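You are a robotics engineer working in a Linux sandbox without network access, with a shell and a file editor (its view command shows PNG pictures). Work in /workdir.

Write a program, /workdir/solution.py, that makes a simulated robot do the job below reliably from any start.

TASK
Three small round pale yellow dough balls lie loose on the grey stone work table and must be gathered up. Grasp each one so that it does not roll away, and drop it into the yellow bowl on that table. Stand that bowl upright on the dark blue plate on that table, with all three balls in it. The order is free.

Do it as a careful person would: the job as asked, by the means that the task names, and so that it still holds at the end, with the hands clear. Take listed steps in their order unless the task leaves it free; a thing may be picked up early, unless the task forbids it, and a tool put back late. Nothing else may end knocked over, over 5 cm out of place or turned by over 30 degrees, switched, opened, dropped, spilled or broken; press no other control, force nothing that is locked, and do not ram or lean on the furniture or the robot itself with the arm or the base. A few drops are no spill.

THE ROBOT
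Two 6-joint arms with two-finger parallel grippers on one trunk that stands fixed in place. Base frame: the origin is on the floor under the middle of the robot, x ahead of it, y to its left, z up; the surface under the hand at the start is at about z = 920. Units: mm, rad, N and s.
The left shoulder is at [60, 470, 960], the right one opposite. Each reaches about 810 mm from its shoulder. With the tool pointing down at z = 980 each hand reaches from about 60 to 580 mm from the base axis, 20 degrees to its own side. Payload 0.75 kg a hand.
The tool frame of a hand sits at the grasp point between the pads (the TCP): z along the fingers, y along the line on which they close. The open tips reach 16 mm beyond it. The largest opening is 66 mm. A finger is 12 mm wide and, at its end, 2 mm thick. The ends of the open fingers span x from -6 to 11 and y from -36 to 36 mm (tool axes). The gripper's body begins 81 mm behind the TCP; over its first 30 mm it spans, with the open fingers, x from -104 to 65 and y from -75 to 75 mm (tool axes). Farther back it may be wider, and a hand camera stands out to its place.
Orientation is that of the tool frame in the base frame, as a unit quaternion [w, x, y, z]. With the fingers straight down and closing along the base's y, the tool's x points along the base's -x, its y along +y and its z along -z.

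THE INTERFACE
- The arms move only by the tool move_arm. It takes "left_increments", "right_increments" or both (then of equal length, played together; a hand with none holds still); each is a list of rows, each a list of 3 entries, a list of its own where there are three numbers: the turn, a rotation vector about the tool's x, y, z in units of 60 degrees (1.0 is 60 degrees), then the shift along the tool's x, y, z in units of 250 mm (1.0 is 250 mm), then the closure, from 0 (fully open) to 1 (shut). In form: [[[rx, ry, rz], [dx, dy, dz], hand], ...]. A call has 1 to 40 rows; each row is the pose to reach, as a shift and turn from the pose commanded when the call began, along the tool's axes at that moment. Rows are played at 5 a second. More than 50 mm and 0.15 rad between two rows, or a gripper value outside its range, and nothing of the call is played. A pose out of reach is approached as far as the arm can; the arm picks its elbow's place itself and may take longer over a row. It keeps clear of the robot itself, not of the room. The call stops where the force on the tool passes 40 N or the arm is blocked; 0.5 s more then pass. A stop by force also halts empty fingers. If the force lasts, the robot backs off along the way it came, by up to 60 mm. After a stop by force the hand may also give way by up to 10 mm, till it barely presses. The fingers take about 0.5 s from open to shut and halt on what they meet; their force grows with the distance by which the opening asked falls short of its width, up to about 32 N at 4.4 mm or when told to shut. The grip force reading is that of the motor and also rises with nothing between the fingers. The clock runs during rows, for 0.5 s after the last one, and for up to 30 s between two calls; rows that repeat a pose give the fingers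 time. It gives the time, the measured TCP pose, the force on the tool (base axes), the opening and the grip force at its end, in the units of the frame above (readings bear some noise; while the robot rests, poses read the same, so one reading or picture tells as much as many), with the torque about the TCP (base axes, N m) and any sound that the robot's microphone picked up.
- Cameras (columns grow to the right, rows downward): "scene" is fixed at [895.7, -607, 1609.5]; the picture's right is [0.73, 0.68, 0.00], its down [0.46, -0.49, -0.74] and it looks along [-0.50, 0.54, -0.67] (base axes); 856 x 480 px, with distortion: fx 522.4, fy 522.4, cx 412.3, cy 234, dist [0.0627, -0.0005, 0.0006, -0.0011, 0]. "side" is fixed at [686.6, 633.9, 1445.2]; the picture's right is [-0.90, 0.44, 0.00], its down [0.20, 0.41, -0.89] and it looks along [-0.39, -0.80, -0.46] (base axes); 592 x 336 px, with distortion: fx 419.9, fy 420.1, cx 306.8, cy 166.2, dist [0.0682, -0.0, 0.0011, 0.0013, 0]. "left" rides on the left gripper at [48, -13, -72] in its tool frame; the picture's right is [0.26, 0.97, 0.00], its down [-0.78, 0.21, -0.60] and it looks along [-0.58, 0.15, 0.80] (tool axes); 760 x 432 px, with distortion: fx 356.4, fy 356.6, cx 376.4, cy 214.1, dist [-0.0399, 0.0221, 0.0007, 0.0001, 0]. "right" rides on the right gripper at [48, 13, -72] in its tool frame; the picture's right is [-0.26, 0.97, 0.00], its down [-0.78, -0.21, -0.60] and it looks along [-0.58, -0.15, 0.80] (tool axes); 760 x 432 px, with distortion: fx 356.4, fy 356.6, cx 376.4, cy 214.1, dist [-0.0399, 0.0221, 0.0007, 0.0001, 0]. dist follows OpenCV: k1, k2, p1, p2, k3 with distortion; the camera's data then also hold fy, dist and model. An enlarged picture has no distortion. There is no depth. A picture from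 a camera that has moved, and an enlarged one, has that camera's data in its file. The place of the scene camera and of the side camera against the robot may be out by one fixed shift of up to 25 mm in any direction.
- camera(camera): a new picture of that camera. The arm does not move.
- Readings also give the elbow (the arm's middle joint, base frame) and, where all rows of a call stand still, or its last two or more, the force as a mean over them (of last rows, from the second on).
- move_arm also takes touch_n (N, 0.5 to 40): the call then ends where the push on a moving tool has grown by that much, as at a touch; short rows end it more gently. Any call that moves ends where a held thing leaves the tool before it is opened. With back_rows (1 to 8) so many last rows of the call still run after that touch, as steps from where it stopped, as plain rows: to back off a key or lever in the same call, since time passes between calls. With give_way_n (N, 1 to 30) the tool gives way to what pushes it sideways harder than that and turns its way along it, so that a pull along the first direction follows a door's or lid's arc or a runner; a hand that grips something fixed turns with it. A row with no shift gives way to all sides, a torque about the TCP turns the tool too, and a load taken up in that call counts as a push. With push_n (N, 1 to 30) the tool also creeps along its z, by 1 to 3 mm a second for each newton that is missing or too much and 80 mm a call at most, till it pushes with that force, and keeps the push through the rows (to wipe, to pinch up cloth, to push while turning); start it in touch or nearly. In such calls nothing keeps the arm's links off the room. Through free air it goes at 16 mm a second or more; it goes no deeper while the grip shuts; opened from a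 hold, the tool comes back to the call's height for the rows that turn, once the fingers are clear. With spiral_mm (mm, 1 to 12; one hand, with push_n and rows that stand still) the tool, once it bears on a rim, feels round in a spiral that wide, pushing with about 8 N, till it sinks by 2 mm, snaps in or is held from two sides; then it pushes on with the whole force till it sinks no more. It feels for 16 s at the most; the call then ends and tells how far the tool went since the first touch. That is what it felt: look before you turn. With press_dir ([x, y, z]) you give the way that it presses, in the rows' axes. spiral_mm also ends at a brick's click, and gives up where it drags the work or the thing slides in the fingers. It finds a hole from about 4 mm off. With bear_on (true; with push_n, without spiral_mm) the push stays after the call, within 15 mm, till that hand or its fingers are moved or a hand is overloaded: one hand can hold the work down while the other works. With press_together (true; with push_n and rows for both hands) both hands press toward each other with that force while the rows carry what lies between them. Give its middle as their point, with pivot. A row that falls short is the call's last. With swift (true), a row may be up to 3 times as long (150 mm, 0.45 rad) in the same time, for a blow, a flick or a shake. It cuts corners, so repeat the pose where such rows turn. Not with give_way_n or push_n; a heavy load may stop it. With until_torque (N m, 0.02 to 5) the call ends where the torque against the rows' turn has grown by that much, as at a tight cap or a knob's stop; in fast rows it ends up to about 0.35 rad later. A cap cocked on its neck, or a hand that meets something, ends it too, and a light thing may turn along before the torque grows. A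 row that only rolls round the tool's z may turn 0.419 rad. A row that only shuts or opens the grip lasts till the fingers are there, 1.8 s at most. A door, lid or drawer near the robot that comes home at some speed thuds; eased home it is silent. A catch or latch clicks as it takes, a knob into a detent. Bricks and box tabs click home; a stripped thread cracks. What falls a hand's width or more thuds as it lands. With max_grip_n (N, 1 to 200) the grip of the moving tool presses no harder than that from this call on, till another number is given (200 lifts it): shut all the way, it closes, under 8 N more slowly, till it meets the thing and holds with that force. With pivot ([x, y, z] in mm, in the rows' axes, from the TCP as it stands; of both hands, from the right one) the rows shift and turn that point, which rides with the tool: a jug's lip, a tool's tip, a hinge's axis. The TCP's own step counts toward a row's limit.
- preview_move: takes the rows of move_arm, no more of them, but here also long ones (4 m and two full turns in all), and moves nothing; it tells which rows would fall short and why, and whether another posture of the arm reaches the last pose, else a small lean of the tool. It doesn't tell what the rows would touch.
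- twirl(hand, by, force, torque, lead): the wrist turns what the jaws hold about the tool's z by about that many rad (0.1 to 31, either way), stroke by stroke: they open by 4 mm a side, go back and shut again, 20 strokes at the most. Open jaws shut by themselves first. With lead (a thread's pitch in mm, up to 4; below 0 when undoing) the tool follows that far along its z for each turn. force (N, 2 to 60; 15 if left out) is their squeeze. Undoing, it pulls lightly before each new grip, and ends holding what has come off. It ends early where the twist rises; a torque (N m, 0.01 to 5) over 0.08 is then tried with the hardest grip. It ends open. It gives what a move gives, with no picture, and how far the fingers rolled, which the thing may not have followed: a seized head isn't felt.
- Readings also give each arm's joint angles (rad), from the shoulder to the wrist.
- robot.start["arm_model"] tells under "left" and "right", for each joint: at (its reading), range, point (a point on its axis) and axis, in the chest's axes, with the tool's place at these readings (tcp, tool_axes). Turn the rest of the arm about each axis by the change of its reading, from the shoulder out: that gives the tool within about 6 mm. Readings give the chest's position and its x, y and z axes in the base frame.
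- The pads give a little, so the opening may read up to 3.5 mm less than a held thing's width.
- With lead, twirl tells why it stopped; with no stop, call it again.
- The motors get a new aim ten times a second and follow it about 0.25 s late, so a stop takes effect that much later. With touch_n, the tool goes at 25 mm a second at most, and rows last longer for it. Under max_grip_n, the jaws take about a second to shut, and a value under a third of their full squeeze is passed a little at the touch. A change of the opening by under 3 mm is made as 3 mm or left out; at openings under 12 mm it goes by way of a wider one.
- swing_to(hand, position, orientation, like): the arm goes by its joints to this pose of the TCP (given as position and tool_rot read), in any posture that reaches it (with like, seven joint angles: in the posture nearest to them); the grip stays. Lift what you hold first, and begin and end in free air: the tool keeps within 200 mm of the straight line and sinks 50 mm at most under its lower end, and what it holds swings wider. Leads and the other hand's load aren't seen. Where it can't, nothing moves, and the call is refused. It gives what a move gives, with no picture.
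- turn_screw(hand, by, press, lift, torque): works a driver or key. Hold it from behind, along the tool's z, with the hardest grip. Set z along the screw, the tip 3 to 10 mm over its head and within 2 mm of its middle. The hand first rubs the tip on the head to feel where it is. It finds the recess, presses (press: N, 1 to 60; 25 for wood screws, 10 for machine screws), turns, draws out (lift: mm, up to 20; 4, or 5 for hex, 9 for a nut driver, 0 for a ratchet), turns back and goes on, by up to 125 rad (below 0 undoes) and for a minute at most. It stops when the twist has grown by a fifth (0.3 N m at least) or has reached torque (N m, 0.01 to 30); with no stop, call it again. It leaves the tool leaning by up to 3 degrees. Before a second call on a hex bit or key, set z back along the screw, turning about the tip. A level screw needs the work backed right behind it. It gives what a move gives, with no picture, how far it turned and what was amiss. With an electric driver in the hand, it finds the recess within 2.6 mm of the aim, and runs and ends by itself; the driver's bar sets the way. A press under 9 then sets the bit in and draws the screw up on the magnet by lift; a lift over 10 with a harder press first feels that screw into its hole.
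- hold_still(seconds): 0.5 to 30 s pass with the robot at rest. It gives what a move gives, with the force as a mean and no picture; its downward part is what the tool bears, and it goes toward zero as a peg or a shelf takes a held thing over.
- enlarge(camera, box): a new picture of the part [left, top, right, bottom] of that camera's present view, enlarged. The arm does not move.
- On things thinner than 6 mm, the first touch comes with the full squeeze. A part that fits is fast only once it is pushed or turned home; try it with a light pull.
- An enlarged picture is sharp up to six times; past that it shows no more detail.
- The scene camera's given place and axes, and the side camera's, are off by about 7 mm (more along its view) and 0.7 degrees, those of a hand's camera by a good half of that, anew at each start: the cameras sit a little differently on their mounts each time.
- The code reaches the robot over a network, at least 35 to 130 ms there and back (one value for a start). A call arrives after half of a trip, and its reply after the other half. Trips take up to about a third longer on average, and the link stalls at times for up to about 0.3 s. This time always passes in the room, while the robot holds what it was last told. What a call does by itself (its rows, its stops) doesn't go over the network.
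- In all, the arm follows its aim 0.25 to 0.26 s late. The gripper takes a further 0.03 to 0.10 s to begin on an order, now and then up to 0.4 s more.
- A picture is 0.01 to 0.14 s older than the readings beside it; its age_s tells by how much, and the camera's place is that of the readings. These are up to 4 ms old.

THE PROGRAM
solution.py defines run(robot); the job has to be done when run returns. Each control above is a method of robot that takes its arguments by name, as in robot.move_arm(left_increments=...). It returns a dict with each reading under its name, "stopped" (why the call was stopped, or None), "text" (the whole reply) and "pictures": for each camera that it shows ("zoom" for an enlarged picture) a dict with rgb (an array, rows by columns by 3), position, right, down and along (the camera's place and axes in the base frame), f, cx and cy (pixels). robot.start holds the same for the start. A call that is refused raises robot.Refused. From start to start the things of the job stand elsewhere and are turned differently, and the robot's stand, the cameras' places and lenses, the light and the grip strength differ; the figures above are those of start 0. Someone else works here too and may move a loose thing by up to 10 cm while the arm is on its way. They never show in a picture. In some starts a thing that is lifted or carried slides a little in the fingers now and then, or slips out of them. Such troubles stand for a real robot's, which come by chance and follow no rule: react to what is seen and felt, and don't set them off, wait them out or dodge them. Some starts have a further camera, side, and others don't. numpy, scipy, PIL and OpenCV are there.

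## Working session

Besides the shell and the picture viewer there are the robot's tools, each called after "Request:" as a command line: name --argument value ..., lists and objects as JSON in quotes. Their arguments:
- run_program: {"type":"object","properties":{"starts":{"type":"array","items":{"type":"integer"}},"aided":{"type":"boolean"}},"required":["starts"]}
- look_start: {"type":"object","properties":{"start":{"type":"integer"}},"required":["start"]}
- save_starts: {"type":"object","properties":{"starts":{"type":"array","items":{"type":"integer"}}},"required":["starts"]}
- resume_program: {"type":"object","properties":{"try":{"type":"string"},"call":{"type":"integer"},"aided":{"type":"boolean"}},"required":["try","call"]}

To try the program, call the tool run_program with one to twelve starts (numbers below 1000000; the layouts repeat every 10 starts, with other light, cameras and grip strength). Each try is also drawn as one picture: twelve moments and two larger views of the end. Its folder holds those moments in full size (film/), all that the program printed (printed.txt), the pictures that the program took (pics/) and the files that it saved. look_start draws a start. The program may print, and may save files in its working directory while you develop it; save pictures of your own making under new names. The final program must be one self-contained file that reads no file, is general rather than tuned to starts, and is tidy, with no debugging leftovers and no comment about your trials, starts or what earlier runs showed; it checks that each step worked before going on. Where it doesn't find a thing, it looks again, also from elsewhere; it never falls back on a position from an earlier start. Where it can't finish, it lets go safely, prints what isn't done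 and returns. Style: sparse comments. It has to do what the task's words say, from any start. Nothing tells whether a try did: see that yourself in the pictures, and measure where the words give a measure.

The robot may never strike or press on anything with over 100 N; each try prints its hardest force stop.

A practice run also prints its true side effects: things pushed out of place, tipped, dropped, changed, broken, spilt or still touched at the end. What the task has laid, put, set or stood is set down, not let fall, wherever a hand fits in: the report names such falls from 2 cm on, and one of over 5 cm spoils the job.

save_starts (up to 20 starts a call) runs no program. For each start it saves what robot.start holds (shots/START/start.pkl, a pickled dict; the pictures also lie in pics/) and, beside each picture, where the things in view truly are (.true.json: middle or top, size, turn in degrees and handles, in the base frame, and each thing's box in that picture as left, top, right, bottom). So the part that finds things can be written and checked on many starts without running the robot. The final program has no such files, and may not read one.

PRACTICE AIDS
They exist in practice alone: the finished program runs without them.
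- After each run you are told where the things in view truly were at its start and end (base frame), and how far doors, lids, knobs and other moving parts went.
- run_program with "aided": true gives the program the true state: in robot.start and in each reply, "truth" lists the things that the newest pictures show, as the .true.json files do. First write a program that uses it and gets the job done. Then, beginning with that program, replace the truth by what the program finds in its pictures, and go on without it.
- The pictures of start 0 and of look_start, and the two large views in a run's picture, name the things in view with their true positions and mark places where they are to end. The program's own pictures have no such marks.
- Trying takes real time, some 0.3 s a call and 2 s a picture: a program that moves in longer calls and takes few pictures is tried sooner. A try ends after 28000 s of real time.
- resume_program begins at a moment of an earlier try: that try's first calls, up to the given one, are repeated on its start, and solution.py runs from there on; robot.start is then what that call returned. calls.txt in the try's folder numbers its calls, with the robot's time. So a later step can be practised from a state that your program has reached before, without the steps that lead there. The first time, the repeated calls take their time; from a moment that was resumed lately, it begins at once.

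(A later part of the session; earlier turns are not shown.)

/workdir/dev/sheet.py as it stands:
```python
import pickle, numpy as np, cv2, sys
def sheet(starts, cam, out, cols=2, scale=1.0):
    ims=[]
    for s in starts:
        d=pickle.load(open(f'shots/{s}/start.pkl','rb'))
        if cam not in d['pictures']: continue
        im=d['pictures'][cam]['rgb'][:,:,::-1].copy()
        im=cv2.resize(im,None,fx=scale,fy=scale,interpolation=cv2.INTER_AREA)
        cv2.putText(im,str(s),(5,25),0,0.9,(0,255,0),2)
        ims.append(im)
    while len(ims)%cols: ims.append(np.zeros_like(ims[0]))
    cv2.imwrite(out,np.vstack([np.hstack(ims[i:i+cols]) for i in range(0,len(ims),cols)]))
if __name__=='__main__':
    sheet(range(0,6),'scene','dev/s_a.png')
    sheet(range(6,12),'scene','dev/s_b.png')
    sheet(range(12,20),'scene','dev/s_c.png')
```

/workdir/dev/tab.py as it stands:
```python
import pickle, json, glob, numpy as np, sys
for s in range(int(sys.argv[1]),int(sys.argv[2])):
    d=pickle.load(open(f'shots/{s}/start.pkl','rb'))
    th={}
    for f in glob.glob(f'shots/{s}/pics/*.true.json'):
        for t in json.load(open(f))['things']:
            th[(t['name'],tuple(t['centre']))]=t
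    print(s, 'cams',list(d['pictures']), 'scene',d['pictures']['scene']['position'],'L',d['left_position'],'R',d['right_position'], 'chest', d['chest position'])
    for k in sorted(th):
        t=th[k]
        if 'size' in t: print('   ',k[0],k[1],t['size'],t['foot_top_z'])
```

View /workdir/dev/s_c.png

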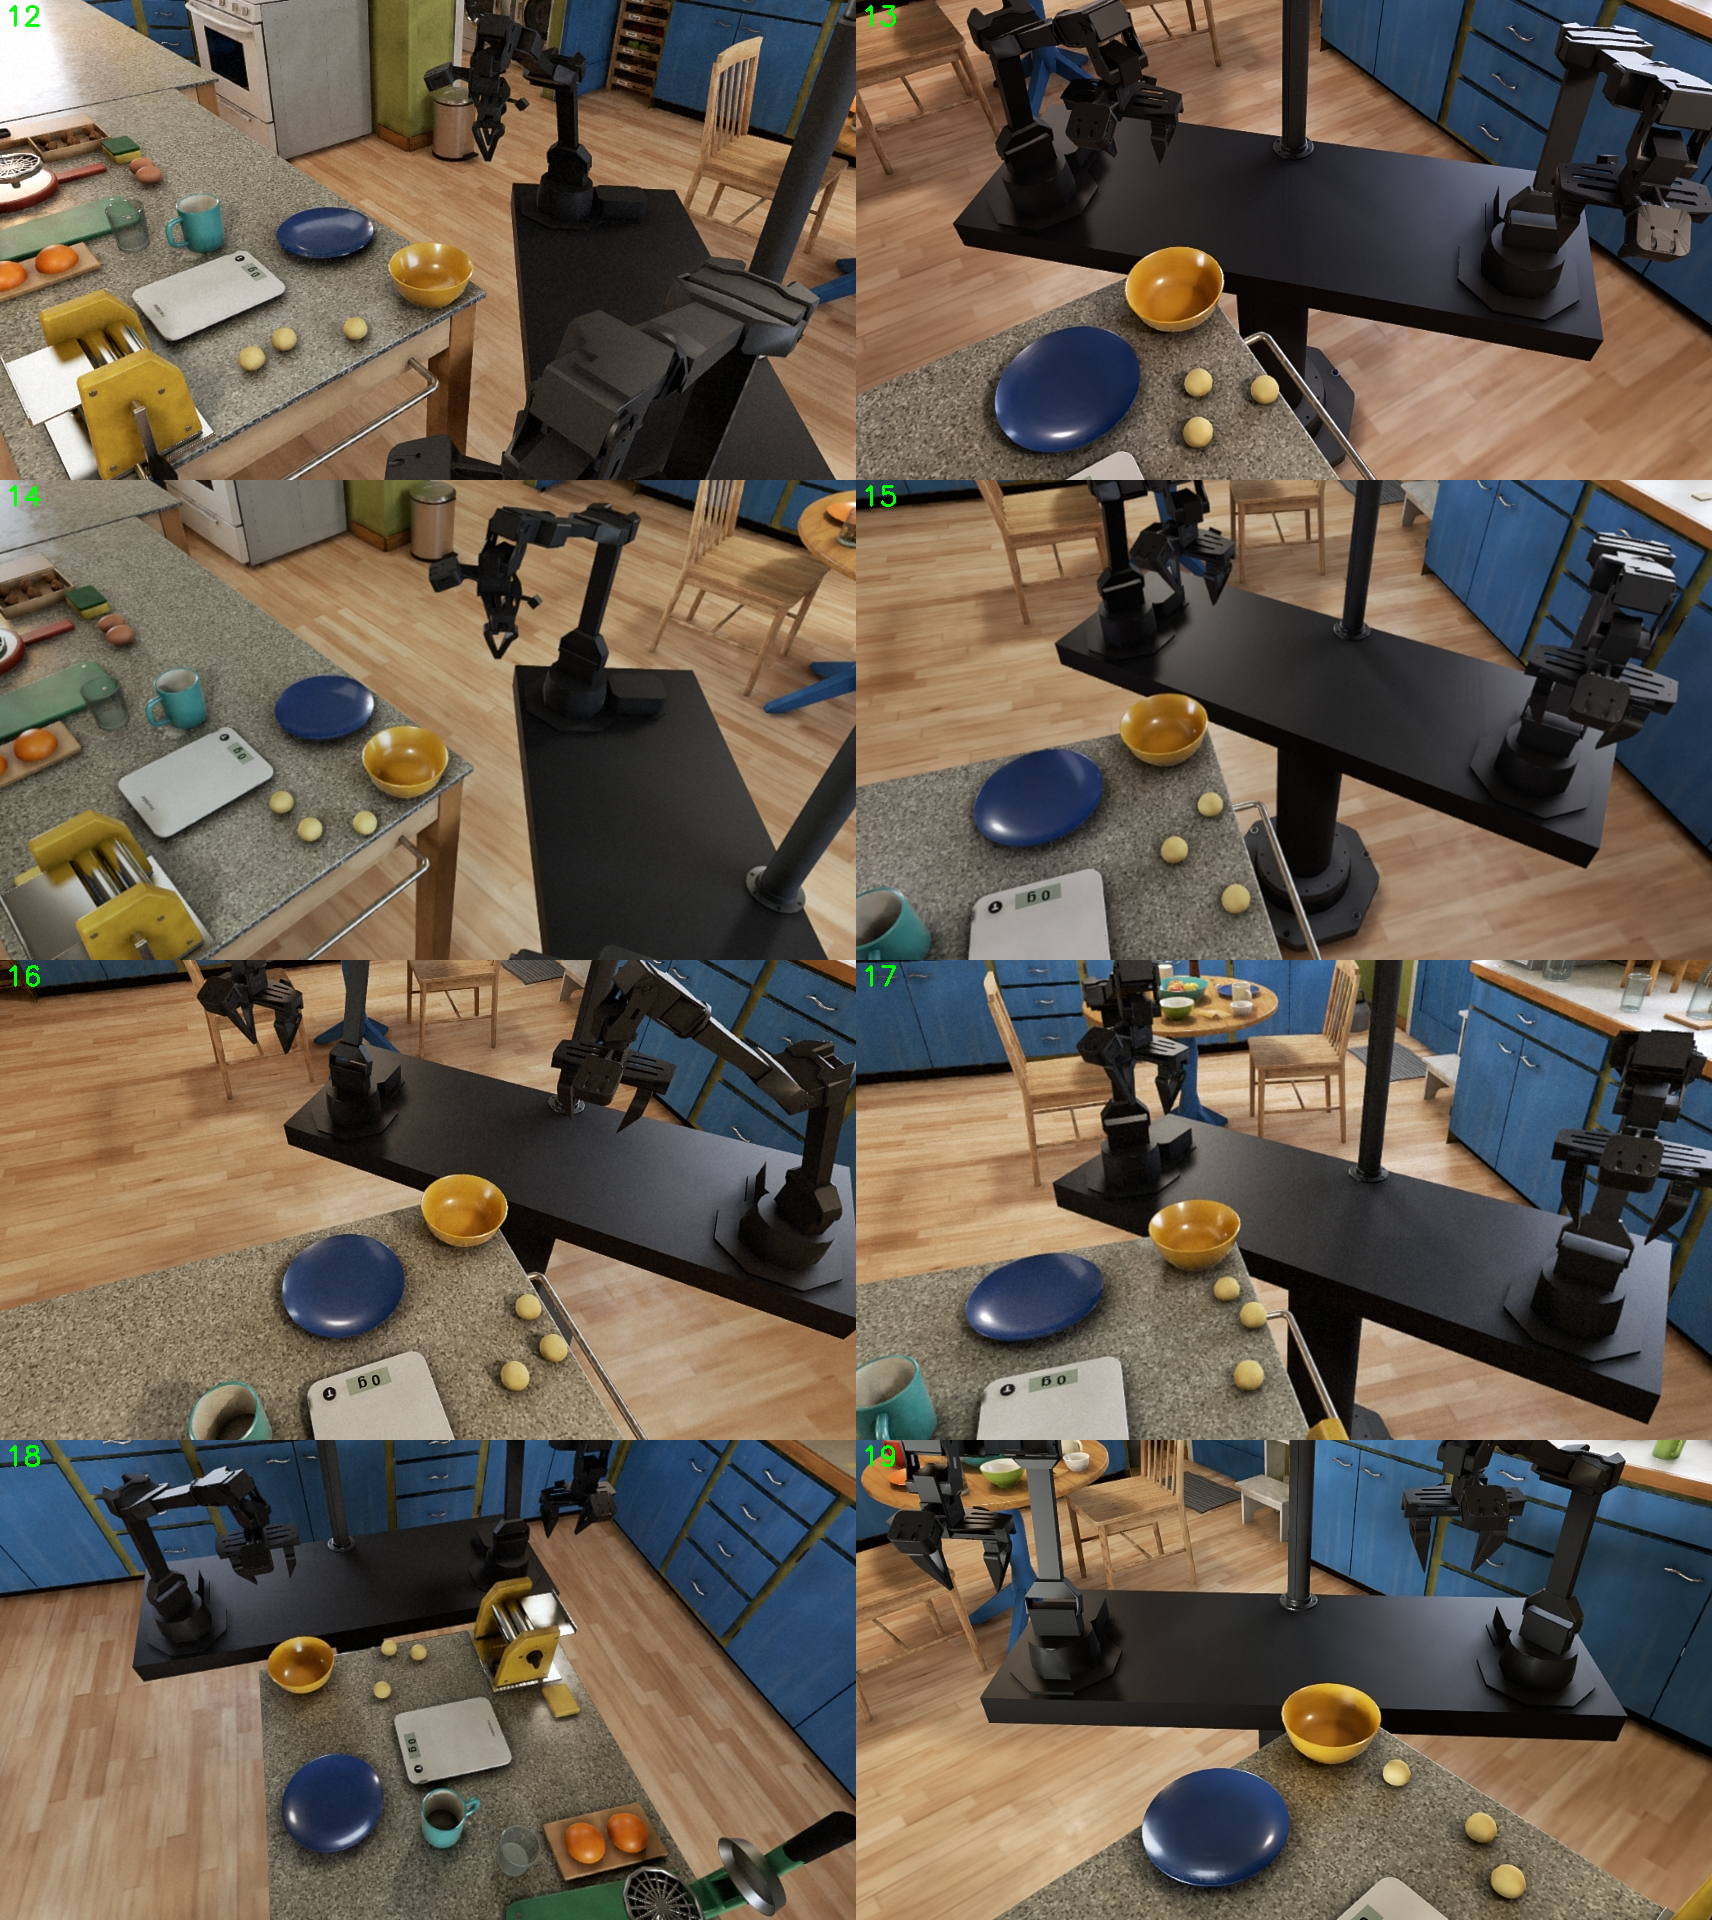

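```bash
cd /workdir; python3 -c "
import sys; sys.path.insert(0,'dev')
from sheet import sheet
sheet(range(0,20),'right','dev/r.png',cols=4,scale=0.55)
sheet(range(0,20),'side','dev/sd.png',cols=4,scale=0.7)
"; python3 dev/tab.py 13 20 | grep cams; python3 -c "
import pickle
for s in range(20):
    d=pickle.load(open(f'shots/{s}/start.pkl','rb'))
    print(s,[(c,p['rgb'].shape[:2],p['f']) for c,p in d['pictures'].items()])
"
```

```text
13 cams ['scene', 'right', 'left', 'side'] scene [ 906.4  229.2 1748.4] L [300.5, 470.2, 1165.0] R [261.1, -126.4, 1166.9] chest [0.1, 0.1, 959.9]
14 cams ['scene', 'right', 'left', 'side'] scene [ 360.6  643.9 1784.3] L [300.2, 469.6, 1164.3] R [270.4, -229.8, 1168.3] chest [0.0, 0.0, 959.9]
15 cams ['scene', 'right', 'left', 'side'] scene [ 949.7  385.3 1714.3] L [300.1, 470.0, 1163.6] R [262.7, -123.9, 1167.4] chest [-0.3, -0.1, 960.1]
16 cams ['scene', 'right', 'left', 'side'] scene [ 926.9  140.5 1651.2] L [273.7, 97.3, 1167.6] R [300.6, -470.1, 1158.3] chest [-0.1, 0.0, 959.9]
17 cams ['scene', 'right', 'left', 'side'] scene [1025.6  431.5 1601.1] L [300.3, 469.9, 1164.3] R [290.8, -202.9, 1168.3] chest [-0.1, 0.0, 960.2]
18 cams ['scene', 'right', 'left', 'side'] scene [1099.4  -69.5 1814.6] L [300.5, 470.3, 1163.0] R [304.2, -182.4, 1167.4] chest [-0.2, 0.1, 959.9]
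19 cams ['scene', 'right', 'left', 'side'] scene [ 1.1116e+03 -5.0000e-01  1.6249e+03] L [284.8, 210.8, 1196.3] R [300.6, -469.8, 1158.0] chest [-0.0, 0.1, 960.0]
0 [('scene', (480, 856), 522.4), ('right', (432, 760), 356.4), ('left', (432, 760), 356.4), ('side', (336, 592), 419.9)]
1 [('scene', (480, 856), 404.3), ('right', (432, 760), 356.4), ('left', (432, 760), 356.4), ('side', (336, 592), 447.1)]
2 [('scene', (480, 856), 610.3), ('right', (432, 760), 356.4), ('left', (432, 760), 356.4), ('side', (336, 592), 447.1)]
3 [('scene', (480, 856), 646.5), ('right', (432, 760), 356.4), ('left', (432, 760), 356.4), ('side', (336, 592), 447.1)]
4 [('scene', (480, 856), 646.5), ('right', (432, 760), 356.4), ('left', (432, 760), 356.4), ('side', (336, 592), 410.4)]
5 [('scene', (480, 856), 646.5), ('right', (432, 760), 356.4), ('left', (432, 760), 356.4), ('side', (336, 592), 378.0)]
6 [('scene', (480, 856), 599.9), ('right', (432, 760), 356.4), ('left', (432, 760), 356.4), ('side', (336, 592), 411.0)]
7 [('scene', (480, 856), 645.1), ('right', (432, 760), 356.4), ('left', (432, 760), 356.4), ('side', (336, 592), 447.1)]
8 [('scene', (480, 856), 450.4), ('right', (432, 760), 356.4), ('left', (432, 760), 356.4), ('side', (336, 592), 425.6)]
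9 [('scene', (480, 856), 583.9), ('right', (432, 760), 356.4), ('left', (432, 760), 356.4), ('side', (336, 592), 388.2)]
10 [('scene', (480, 856), 646.5), ('right', (432, 760), 356.4), ('left', (432, 760), 356.4), ('side', (336, 592), 381.8)]
11 [('scene', (480, 856), 646.5), ('right', (432, 760), 356.4), ('left', (432, 760), 356.4), ('side', (336, 592), 393.6)]
12 [('scene', (480, 856), 646.5), ('right', (432, 760), 356.4), ('left', (432, 760), 356.4), ('side', (336, 592), 431.8)]
13 [('scene', (480, 856), 637.3), ('right', (432, 760), 356.4), ('left', (432, 760), 356.4), ('side', (336, 592), 447.1)]
14 [('scene', (480, 856), 646.5), ('right', (432, 760), 356.4), ('left', (432, 760), 356.4), ('side', (336, 592), 447.1)]
15 [('scene', (480, 856), 598.2), ('right', (432, 760), 356.4), ('left', (432, 760), 356.4), ('side', (336, 592), 393.6)]
16 [('scene', (480, 856), 516.6), ('right', (432, 760), 356.4), ('left', (432, 760), 356.4), ('side', (336, 592), 447.1)]
17 [('scene', (480, 856), 646.5), ('right', (432, 760), 356.4), ('left', (432, 760), 356.4), ('side', (336, 592), 383.7)]
18 [('scene', (480, 856), 466.8), ('right', (432, 760), 356.4), ('left', (432, 760), 356.4), ('side', (336, 592), 447.1)]
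19 [('scene', (480, 856), 635.7), ('right', (432, 760), 356.4), ('left', (432, 760), 356.4), ('side', (336, 592), 447.1)]
```

View /workdir/dev/r.png

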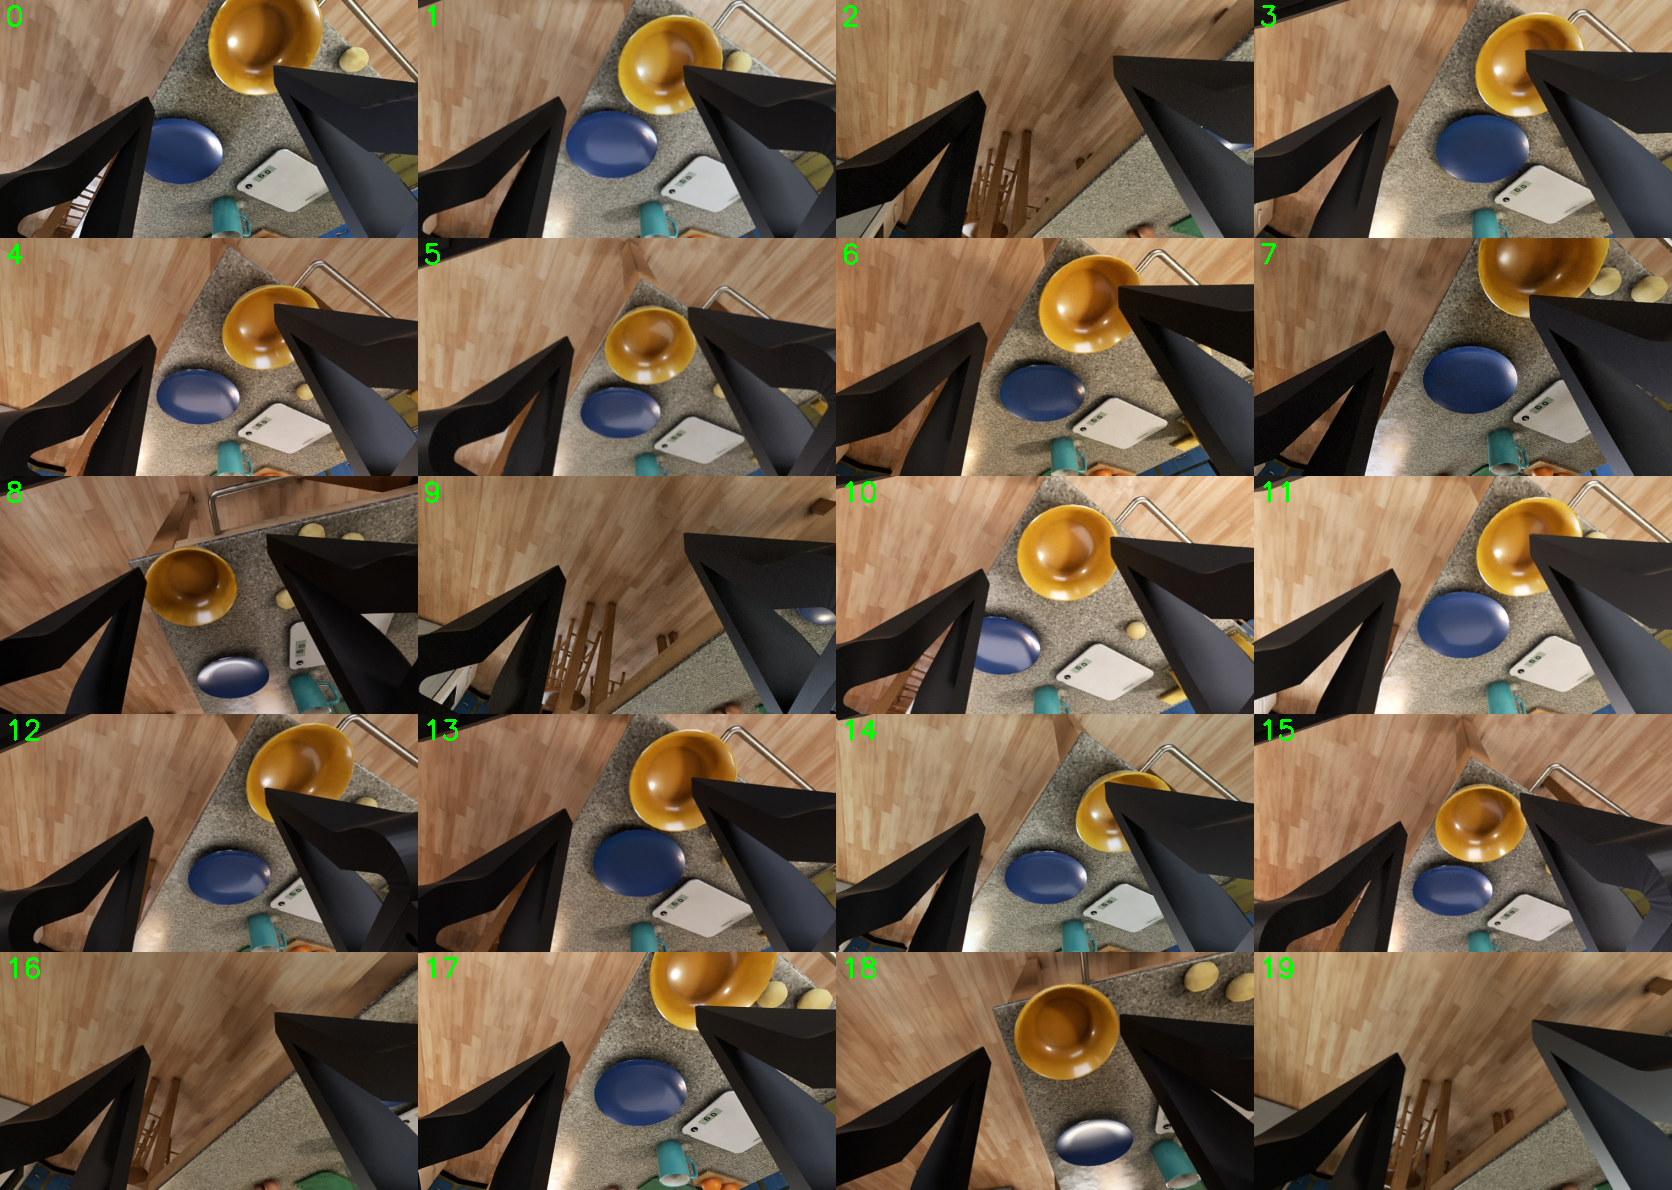

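```bash
cd /workdir; cat > dev/base.py <<'E'
import numpy as np, cv2, pickle
from scipy.spatial.transform import Rotation as Rot
def unit(v): v=np.asarray(v,float); return v/np.linalg.norm(v)
def quat_to_R(q): return Rot.from_quat([q[1],q[2],q[3],q[0]]).as_matrix()
DOWN=np.diag([-1.,1,-1])
def tool_R(az,tilt,roll):
    return Rot.from_euler('z',az).as_matrix()@Rot.from_euler('y',-tilt).as_matrix()@DOWN@Rot.from_euler('z',roll).as_matrix()
def project(c,P):
    P=np.atleast_2d(P)-c['position']; R=np.array([c['right'],c['down'],c['along']])
    K=np.array([[c['f'],0,c['cx']],[0,c.get('fy',c['f']),c['cy']],[0,0,1]])
    return cv2.projectPoints((P@R.T).astype(float),np.zeros(3),np.zeros(3),K,np.array(c.get('dist',np.zeros(5)),float))[0][:,0]
SH={'left':np.array([60,470,960.]),'right':np.array([60,-470,960.])}
class B:
    def __init__(s,robot):
        s.r=robot; s.last=robot.start; s.log=[('start',None,robot.start)]; s.grip={'left':0,'right':0}
    def call(s,name,**k):
        o=getattr(s.r,name)(**k); s.log.append((name,k,o))
        if 'left_position' in o: s.last=o
        return o
    def pose(s,h): return np.array(s.last[h+'_position']),quat_to_R(s.last[h+'_tool_rot'])
    def rel(s,h,d,rv=(0,0,0),grip=None,step=25,hold=1,**k):
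        if grip is not None: s.grip[h]=grip
        d=np.array(d,float); rv=np.array(rv,float)
        n=int(max(1,np.ceil(np.linalg.norm(d)/step),np.ceil(np.linalg.norm(rv)/0.12)))
        rows=[[list(rv*t/(np.pi/3)),list(d*t/250),s.grip[h]] for t in list(np.arange(1,n+1)/n)+[1]*hold]
        return s.call('move_arm',**{h+'_increments':rows},**k)
    def go(s,h,p,R,**k):
        p0,R0=s.pose(h)
        o=s.rel(h,R0.T@(np.array(p)-p0),Rot.from_matrix(R0.T@R).as_rotvec(),**k)
        p1,R1=s.pose(h)
        print(h,'go',np.round(p,1),'err',np.round(p1-p,1),np.round(np.degrees(Rot.from_matrix(R1@R.T).as_rotvec()),1),'F',o[h+'_force'],o['stopped'],o['clock'])
        return o
    def save(s): pickle.dump(s.log,open('log.pkl','wb'))
E
cat dev/base.py > solution.py; cat >> solution.py <<'E'
def run(robot):
    b=B(robot)
    try:
        T=robot.start['truth']; print(T)
        T=T['things'] if isinstance(T,dict) else T
        sc=robot.start['pictures']['scene']
        balls=[np.array(t['centre']) for t in T if 'ball' in t['name']]
        bowl=[np.array(t['centre']) for t in T if 'bowl' in t['name']][0]
        plate=[np.array(t['centre']) for t in T if 'plate' in t['name']][0]
        for P,w in ((bowl,70),(plate,80),(balls[0],70)):
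            u,v=project(sc,P)[0]
            o=b.call('enlarge',camera='scene',box=[int(u-w),int(v-w*.7),int(u+w),int(v+w*.7)])
        print(o['text']); print(o.keys(), {k:v for k,v in o['pictures']['zoom'].items() if k!='rgb'})
        ball=min(balls,key=lambda p:np.linalg.norm(p-SH['left']))
        h='left'
        d=ball-SH[h]; az=np.arctan2(d[1],d[0]); R=tool_R(az,np.radians(10),0)
        o=b.go(h,ball+[0,0,200],R); print(o['text']); print(o.keys(), o['pictures'].keys())
        for z in (120,70,70,70,40,40,20):
            b.go(h,ball-z*R[:,2],R)
        u,v=project(sc,b.pose(h)[0]+[0,0,60])[0]
        b.call('enlarge',camera='scene',box=[int(u-130),int(v-110),int(u+130),int(v+110)])
        sd=robot.start['pictures']['side']
        u,v=project(sd,b.pose(h)[0]+[0,0,60])[0]
        b.call('enlarge',camera='side',box=[int(u-100),int(v-80),int(u+100),int(v+80)])
        b.go(h,ball-150*R[:,2],R)
        for g in (0.25,0.5,0.75,1,0):
            o=b.rel(h,[0,0,0],grip=g); print(g,o['left_width'],o['left_grasp_force'])
    finally: b.save()
E
```

```text
(no output)
```

Request:
run_program --starts '[12]' --aided true

```text
start 12: the program ran to its end; ended at 22 s after 19 calls; force stops 0; side effects: none; picture: runs/002_start12/film.png
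truly, at the start (base frame, mm): masa ball middle [622.0, 229.0, 935.0], turned -29.0 degrees; egg bowl middle [359.0, 15.0, 950.0], turned 38.0 degrees; masa ball middle [474.0, 144.0, 935.0], turned -12.0 degrees; masa ball middle [583.0, 180.0, 935.0], turned 53.0 degrees; side plate middle [583.0, -143.0, 932.0], turned -33.0 degrees
truly, at the end (base frame, mm): masa ball middle [622.0, 229.0, 935.0], turned -29.0 degrees; egg bowl middle [359.0, 15.0, 950.0], turned 38.0 degrees; masa ball middle [474.0, 144.0, 935.0], turned -12.0 degrees; masa ball middle [583.0, 180.0, 935.0], turned 53.0 degrees; side plate middle [583.0, -143.0, 932.0], turned -33.0 degrees; front pasta roll middle [735.0, 332.0, 1032.0], turned to 0.0 degrees (shut 0.0, open 360.0); kitchen scale middle [746.0, 67.0, 929.0], turned -45.0 degrees; kitchen scale tare button middle [724.0, -32.0, 939.0], slid to -0.0 (shut 0.0, open 2.0); back pasta roll middle [759.0, 356.0, 1032.0], turned to 0.0 degrees (shut 0.0, open 360.0); pasta roller crank middle [665.0, 450.0, 972.0], turned to 0.0 degrees (shut 0.0, open 360.0); pasta thickness dial middle [828.0, 283.0, 1030.0], turned to -0.0 degrees (shut 0.0, open 180.0)
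truly, parts that move: front pasta roll turns from 0 (shut) to 360 (open) degrees: 0 at the start, 0 to 0 on the way, 0 at the end; back pasta roll turns from 0 (shut) to 360 (open) degrees: 0 at the start, 0 to 0 on the way, 0 at the end; kitchen scale tare button slides from 0 (shut) to 2 (open) mm: -0 at the start, -0 to -0 on the way, -0 at the end; pasta roller crank turns from 0 (shut) to 360 (open) degrees: 0 at the start, 0 to 0 on the way, 0 at the end; pasta thickness dial turns from 0 (shut) to 180 (open) degrees: -0 at the start, -0 to -0 on the way, -0 at the end
ght': array([-0.9963, -0.0862,  0.    ]), 'down': array([-0.0457,  0.5282, -0.8479]), 'along': array([ 0.0731, -0.8447, -0.5301]), 'f': 3174.9, 'cx': 1193.2, 'cy': -413.5, 'age_s': 0.078}
left go [ 474.  144. 1135.] err [-6.2 14.3 -8.7] [1.4 0.7 1.1] F [-12.1, 10.3, -8.7] None 5.8
clock: 5.8
left_position: [467.8, 158.3, 1126.3]
left_tool_rot: [0.073, 0.318, 0.945, -0.018]
left_force: [-12.1, 10.3, -8.7]
left_torque: [-0.21, -0.2, 0.05]
left_width: 65.9
left_grasp_force: 0.0
left_joint angles: [0.658, 0.681, 0.0, 0.293, -0.014, 2.018, 0.002]
left_elbow: [245.9, 325.8, 1155.0]
left hand out of reach, approached as far as the arm can: row 24 (row 24: the arm is stretched; short by 16.0 mm and 0.017 rad)
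right_position: [273.0, -99.0, 1168.2]
right_tool_rot: [-0.003, -0.002, 1.0, -0.004]
right_force: [-3.0, -5.5, -4.9]
right_torque: [0.09, -0.14, -0.04]
right_width: 65.9
right_grasp_force: 0.1
right_joint angles: [1.049, 0.407, 0.0, 0.618, 0.002, 2.128, 1.047]
right_elbow: [146.0, -319.9, 1212.0]
left joints allow a turn about the tool's z of: [2.967, -2.967]
chest position: [-0.1, 0.1, 960.0]
chest axes: [[1.0, 0.0, 0.0], [0.0, 1.0, 0.0], [0.0, 0.0, 1.0]]
dict_keys(['stopped', 'text', 'clock', 'left_position', 'left_tool_rot', 'left_force', 'left_torque', 'left_width', 'left_grasp_force', 'left_joint angles', 'left_elbow', 'left hand out of reach, approached as far as the arm can', 'right_position', 'right_tool_rot', 'right_force', 'right_torque', 'right_width', 'right_grasp_force', 'right_joint angles', 'right_elbow', "left joints allow a turn about the tool's z of", 'chest position', 'chest axes', 'truth', 'pictures']) dict_keys([])
left go [ 457.6  156.9 1053.2] err [  3.2  -2.7 -11.2] [1.  0.9 0.1] F [22.5, -17.4, 8.2] None 7.2
left go [ 464.5  151.5 1003.9] err [-1.2 -1.4  0.1] [-0.1  0.2 -0.4] F [17.9, -15.9, 5.9] None 8.3
left go [ 464.5  151.5 1003.9] err [-0.5 -0.2 -2.5] [-0.1  0.2 -0.2] F [19.2, -15.9, 4.6] None 9.3
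left go [ 464.5  151.5 1003.9] err [-0.5  1.3 -2.5] [0.1 0.2 0. ] F [8.7, -7.5, -2.8] None 10.3
left go [468.5 148.3 974.4] err [ 1.5  0.1 19.1] [-1.1 -1.6  0.2] F [8.3, -4.7, 5.7] None 11.4
left go [468.5 148.3 974.4] err [ 1.1 -0.1  6.1] [-0.5 -0.6  0.1] F [0.2, 1.0, 5.0] None 12.4
left go [471.3 146.1 954.7] err [-0.6 -0.1  0.5] [0.1 0.2 0.1] F [3.7, -2.2, 7.3] None 13.5
left go [ 453.5  160.1 1082.7] err [ -0.   -2.8 -26.9] [ 1.7  2.3 -0. ] F [-1.7, 1.1, -9.1] None 15.6
0.25 50.0 0.1
0.5 33.1 0.0
0.75 16.9 0.1
1 0.0 25.9
0 65.9 0.1
```

```bash
cd /workdir; ls runs/002_start12 runs/002_start12/*/; cat runs/002_start12/calls.txt | cut -c1-200; head -c 3500 runs/002_start12/printed.txt; cd runs/002_start12/pics; python3 -c "
import cv2,glob,numpy as np
fs=sorted(glob.glob('*zoom*.png')); print(fs)
ims=[cv2.imread(f) for f in fs]; print([i.shape for i in ims])
ims=[cv2.resize(i,(int(i.shape[1]*480/i.shape[0]),480)) for i in ims]
r1=np.hstack(ims[:3]); r2=np.hstack(ims[3:])
r2=((r2/255.)**0.6*255).astype(np.uint8)
W=max(r1.shape[1],r2.shape[1]); pad=lambda r:np.pad(r,((0,0),(0,W-r.shape[1]),(0,0)))
cv2.imwrite('/workdir/dev/z.png',np.vstack([pad(r1),pad(r2)]))
"
```

```text
runs/002_start12:
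calls.txt
film
film.png
log.pkl
pics
printed.txt
solution.py

runs/002_start12/film/:
00_0s.png
01_0s.png
02_6s.png
03_6s.png
04_6s.png
05_11s.png
06_11s.png
07_17s.png
08_17s.png
09_17s.png
10_22s.png
11_22s.png

runs/002_start12/pics/:
000_left.json
000_left.png
000_right.json
000_right.png
000_scene.json
000_scene.png
000_side.json
000_side.png
001_zoom.json
001_zoom.png
002_zoom.json
002_zoom.png
003_zoom.json
003_zoom.png
014_zoom.json
014_zoom.png
015_zoom.json
015_zoom.png
1 0.1 s enlarge
2 0.2 s enlarge
3 0.2 s enlarge
4 5.8 s move_arm
5 7.2 s move_arm
6 8.3 s move_arm
7 9.3 s move_arm
8 10.3 s move_arm
9 11.4 s move_arm
10 12.4 s move_arm
11 13.5 s move_arm
12 13.6 s enlarge
13 13.6 s enlarge
14 15.6 s move_arm
15 16.7 s move_arm
16 17.9 s move_arm
17 19.0 s move_arm
18 20.2 s move_arm
19 21.5 s move_arm
[{'name': 'masa ball', 'centre': [622.0, 229.0, 935.0], 'size': [40.0, 40.0, 31.0], 'yaw': -29.0, 'tilt': 0, 'foot_top_z': [920.0, 951.0]}, {'name': 'egg bowl', 'centre': [359.0, 15.0, 950.0], 'size': [150.0, 143.0, 61.0], 'yaw': 38.0, 'tilt': 0, 'foot_top_z': [920.0, 981.0]}, {'name': 'masa ball', 'centre': [474.0, 144.0, 935.0], 'size': [40.0, 40.0, 31.0], 'yaw': -12.0, 'tilt': 0, 'foot_top_z': [920.0, 951.0]}, {'name': 'masa ball', 'centre': [583.0, 180.0, 935.0], 'size': [40.0, 40.0, 31.0], 'yaw': 53.0, 'tilt': 0, 'foot_top_z': [920.0, 951.0]}, {'name': 'side plate', 'centre': [583.0, -143.0, 932.0], 'size': [196.0, 186.0, 24.0], 'yaw': -33.0, 'tilt': 0, 'foot_top_z': [920.0, 944.0]}]
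4.91 times; it has an f, cx and cy of its own
dict_keys(['stopped', 'text', '4.91 times; it has an f, cx and cy of its own', 'truth', 'pictures']) {'position': array([ 316.3,  951. , 1646.5]), 'right': array([-0.9963, -0.0862,  0.    ]), 'down': array([-0.0457,  0.5282, -0.8479]), 'along': array([ 0.0731, -0.8447, -0.5301]), 'f': 3174.9, 'cx': 1193.2, 'cy': -413.5, 'age_s': 0.078}
left go [ 474.  144. 1135.] err [-6.2 14.3 -8.7] [1.4 0.7 1.1] F [-12.1, 10.3, -8.7] None 5.8
clock: 5.8
left_position: [467.8, 158.3, 1126.3]
left_tool_rot: [0.073, 0.318, 0.945, -0.018]
left_force: [-12.1, 10.3, -8.7]
left_torque: [-0.21, -0.2, 0.05]
left_width: 65.9
left_grasp_force: 0.0
left_joint angles: [0.658, 0.681, 0.0, 0.293, -0.014, 2.018, 0.002]
left_elbow: [245.9, 325.8, 1155.0]
left hand out of reach, approached as far as the arm can: row 24 (row 24: the arm is stretched; short by 16.0 mm and 0.017 rad)
right_position: [273.0, -99.0, 1168.2]
right_tool_rot: [-0.003, -0.002, 1.0, -0.004]
right_force: [-3.0, -5.5, -4.9]
right_torque: [0.09, -0.14, -0.04]
right_width: 65.9
right_grasp_force: 0.1
right_joint angles: [1.049, 0.407, 0.0, 0.618, 0.002, 2.128, 1.047]
right_elbow: [146.0, -319.9, 1212.0]
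left joints allow a turn about the tool's z of: [2.967, -2.967]
chest position: [-0.1, 0.1, 960.0]
chest axes: [[1.0, 0.0, 0.0], [0.0, 1.0, 0.0], [0.0, 0.0, 1.0]]
dict_keys(['stopped', 'text', 'clock', 'left_position', 'left_tool_rot', 'left_force', 'left_torque', 'left_width', 'left_grasp_force', 'left_joint angles', 'left_elbow', 'left hand out of reach, approached as far as the arm can', 'right_position', 'right_tool_rot', 'right_force', 'right_torque', 'right_width', 'right_grasp_force', 'right_joint angles', 'right_elbow', "left joints allow a turn about the tool's z of", 'chest position', 'chest axes', 'truth', 'pictures']) dict_keys([])
left go [ 457.6  156.9 1053.2] err [  3.2  -2.7 -11.2] [1.  0.9 0.1] F [22.5, -17.4, 8.2] None 7.2
left go [ 464.5  151.5 1003.9] err [-1.2 -1.4  0.1] [-0.1  0.2 -0.4] F [17.9, -15.9, 5.9] None 8.3
left go [ 464.5  151.5 1003.9] err [-0.5 -0.2 -2.5] [-0.1  0.2 -0.2] F [19.2, -15.9, 4.6] None 9.3
left go [ 464.5  151.5 1003.9] err [-0.5  1.3 -2.5] [0.1 0.2 0. ] F [8.7, -7.5, -2.8] None 10.3
left go [468.5 148.3 974.4] err [ 1.5  0.1 19.1] [-1.1 -1.6  0.2] F [8.3, -4.7, 5.7] None 11.4
left go [468.5 148.3 974.4] err [ 1.1 -0.1  6.1] [-0.5 -0.6  0.1] F [0.2, 1.0, 5.0] None 12.4
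left go [471.3 146.1 954.7] err [-0.6 -0.1  0.5] [0.1 0.2 0.1] F [3.7, -2.2, 7.3] None 13.5
left go [ 453.5  160.1 1082.7] err [ -0.   -2.8 -26.9] [ 1.7  2.3 -0. ] F [-1.7, 1.1, -9.1] None 15.6
0.25 50.0 0.1
0.5 33.1 0.0
0.75 16.9 0.1
1 0.0 25.9
0 65.9 0.1
['001_zoom.png', '002_zoom.png', '003_zoom.png', '014_zoom.png', '015_zoom.png']
[(479, 856, 3), (479, 856, 3), (479, 856, 3), (479, 856, 3), (335, 592, 3)]
```

View /workdir/dev/z.png

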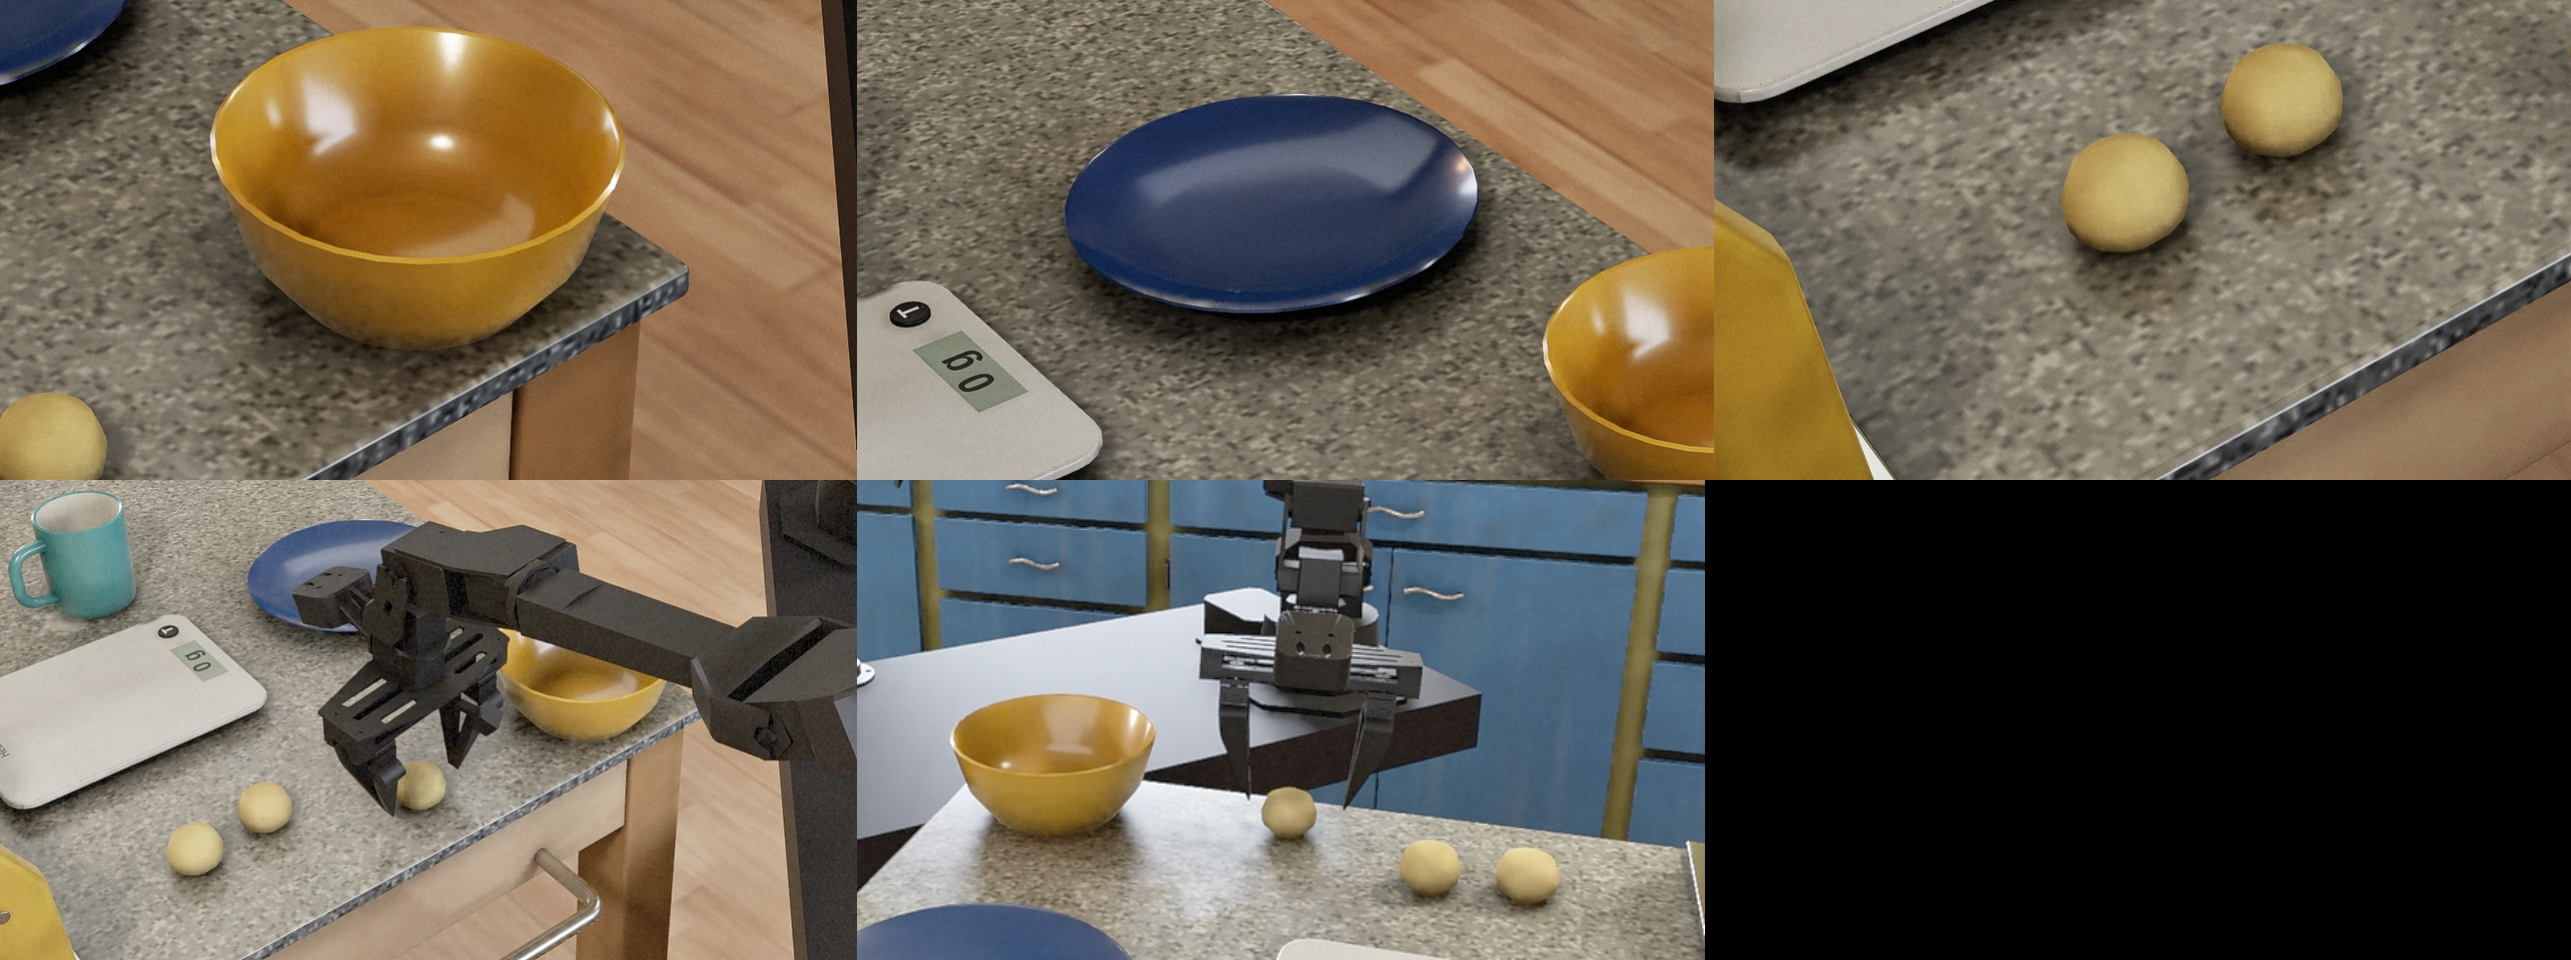

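```bash
cd /workdir; cat >> dev/base.py <<'E'
J6=[0,1,3,4,5,6]
def rod(a,t):
    K=np.array([[0,-a[2],a[1]],[a[2],0,-a[0]],[-a[1],a[0],0]])
    return np.eye(3)+np.sin(t)*K+(1-np.cos(t))*K@K
class Kin:
    def __init__(s,start,h):
        m=start['arm_model'][h]; o=np.array([0,0,960.])
        s.at=np.array(m['at'])[J6]; s.pt=np.array(m['point'])[J6]+o; s.ax=np.array([unit(a) for a in np.array(m['axis'])[J6]])
        s.tcp=np.array(m['tcp'])+o; s.R=Rot.from_matrix(np.array(m['tool_axes']).T).as_matrix(); s.rng=np.array(m['range'])[J6]
    def fk(s,q,jac=False):
        R=np.eye(3); t=np.zeros(3); A=[];P=[]
        for a,p,d in zip(s.ax,s.pt,q-s.at):
            A.append(R@a); P.append(R@p+t)
            r=rod(a,d); t=t+R@(p-r@p); R=R@r
        p=R@s.tcp+t
        if not jac: return p,R@s.R
        A=np.array(A); return p,R@s.R,np.vstack([np.cross(A,p-np.array(P)).T,A.T])
    def ik(s,p,R,q):
        q=np.array(q,float)
        for i in range(60):
            p0,R0,J=s.fk(q,True)
            e=np.r_[p-p0,Rot.from_matrix(R@R0.T).as_rotvec()]
            if np.abs(e[:3]).max()<1e-3 and np.abs(e[3:]).max()<1e-5: return q
            d=np.linalg.solve(J,e); q=q+d*min(1,0.3/np.abs(d).max()); q[2]=max(q[2],0.25)
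        return None
def R_to_quat(R): q=Rot.from_matrix(R).as_quat(); return [q[3],q[0],q[1],q[2]]
E
cat dev/base.py > solution.py; cat >> solution.py <<'E'
def run(robot):
    b=B(robot); rng=np.random.default_rng(0); data=[]
    try:
        for h,sg in (('right',-1),('left',1)):
            k=Kin(robot.start,h)
            for tgt,tilt,roll in (([420,sg*200,1060],10,0),([560,sg*100,1060],35,0),([400,sg*200,1080],25,sg*90)):
                tgt=np.array(tgt,float); d=tgt-SH[h]; R0=tool_R(np.arctan2(d[1],d[0]),np.radians(tilt),np.radians(roll))
                o=b.call('swing_to',hand=h,position=list(tgt),orientation=R_to_quat(R0),like=b.last[h+'_joint angles'])
                if tilt==10: print(o['text'])
                cp,cR=tgt,R0; data.append((h,cp,cR,o))
                for i in range(24):
                    a=[1,0.5,0.25,0.1][i%4]
                    if i%4==0: p=tgt+rng.uniform(-1,1,3)*[15,25,30]; R=R0@Rot.from_rotvec(rng.uniform(-1,1,3)*0.05).as_matrix()
                    else: p=cp+a*rng.uniform(-1,1,3)*[15,25,30]; R=cR@Rot.from_rotvec(a*rng.uniform(-1,1,3)*0.05).as_matrix()
                    o=b.rel(h,cR.T@(p-cp),Rot.from_matrix(cR.T@R).as_rotvec(),step=15,hold=[0,1][i//4%2])
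                    if 'out of reach' in o['text'] or o['stopped']: print(h,i,o['text'])
                    cp,cR=p,R; data.append((h,cp,cR,o))
                    if i%8==7:
                        o=b.call('hold_still',seconds=1.5); data.append((h,cp,cR,o))
            o=b.call('swing_to',hand=h,position=[300,sg*400,1160],orientation=R_to_quat(DOWN),like=b.last[h+'_joint angles'])
    finally:
        pickle.dump((robot.start['arm_model'],data),open('data.pkl','wb'))
E
```

```text
(no output)
```

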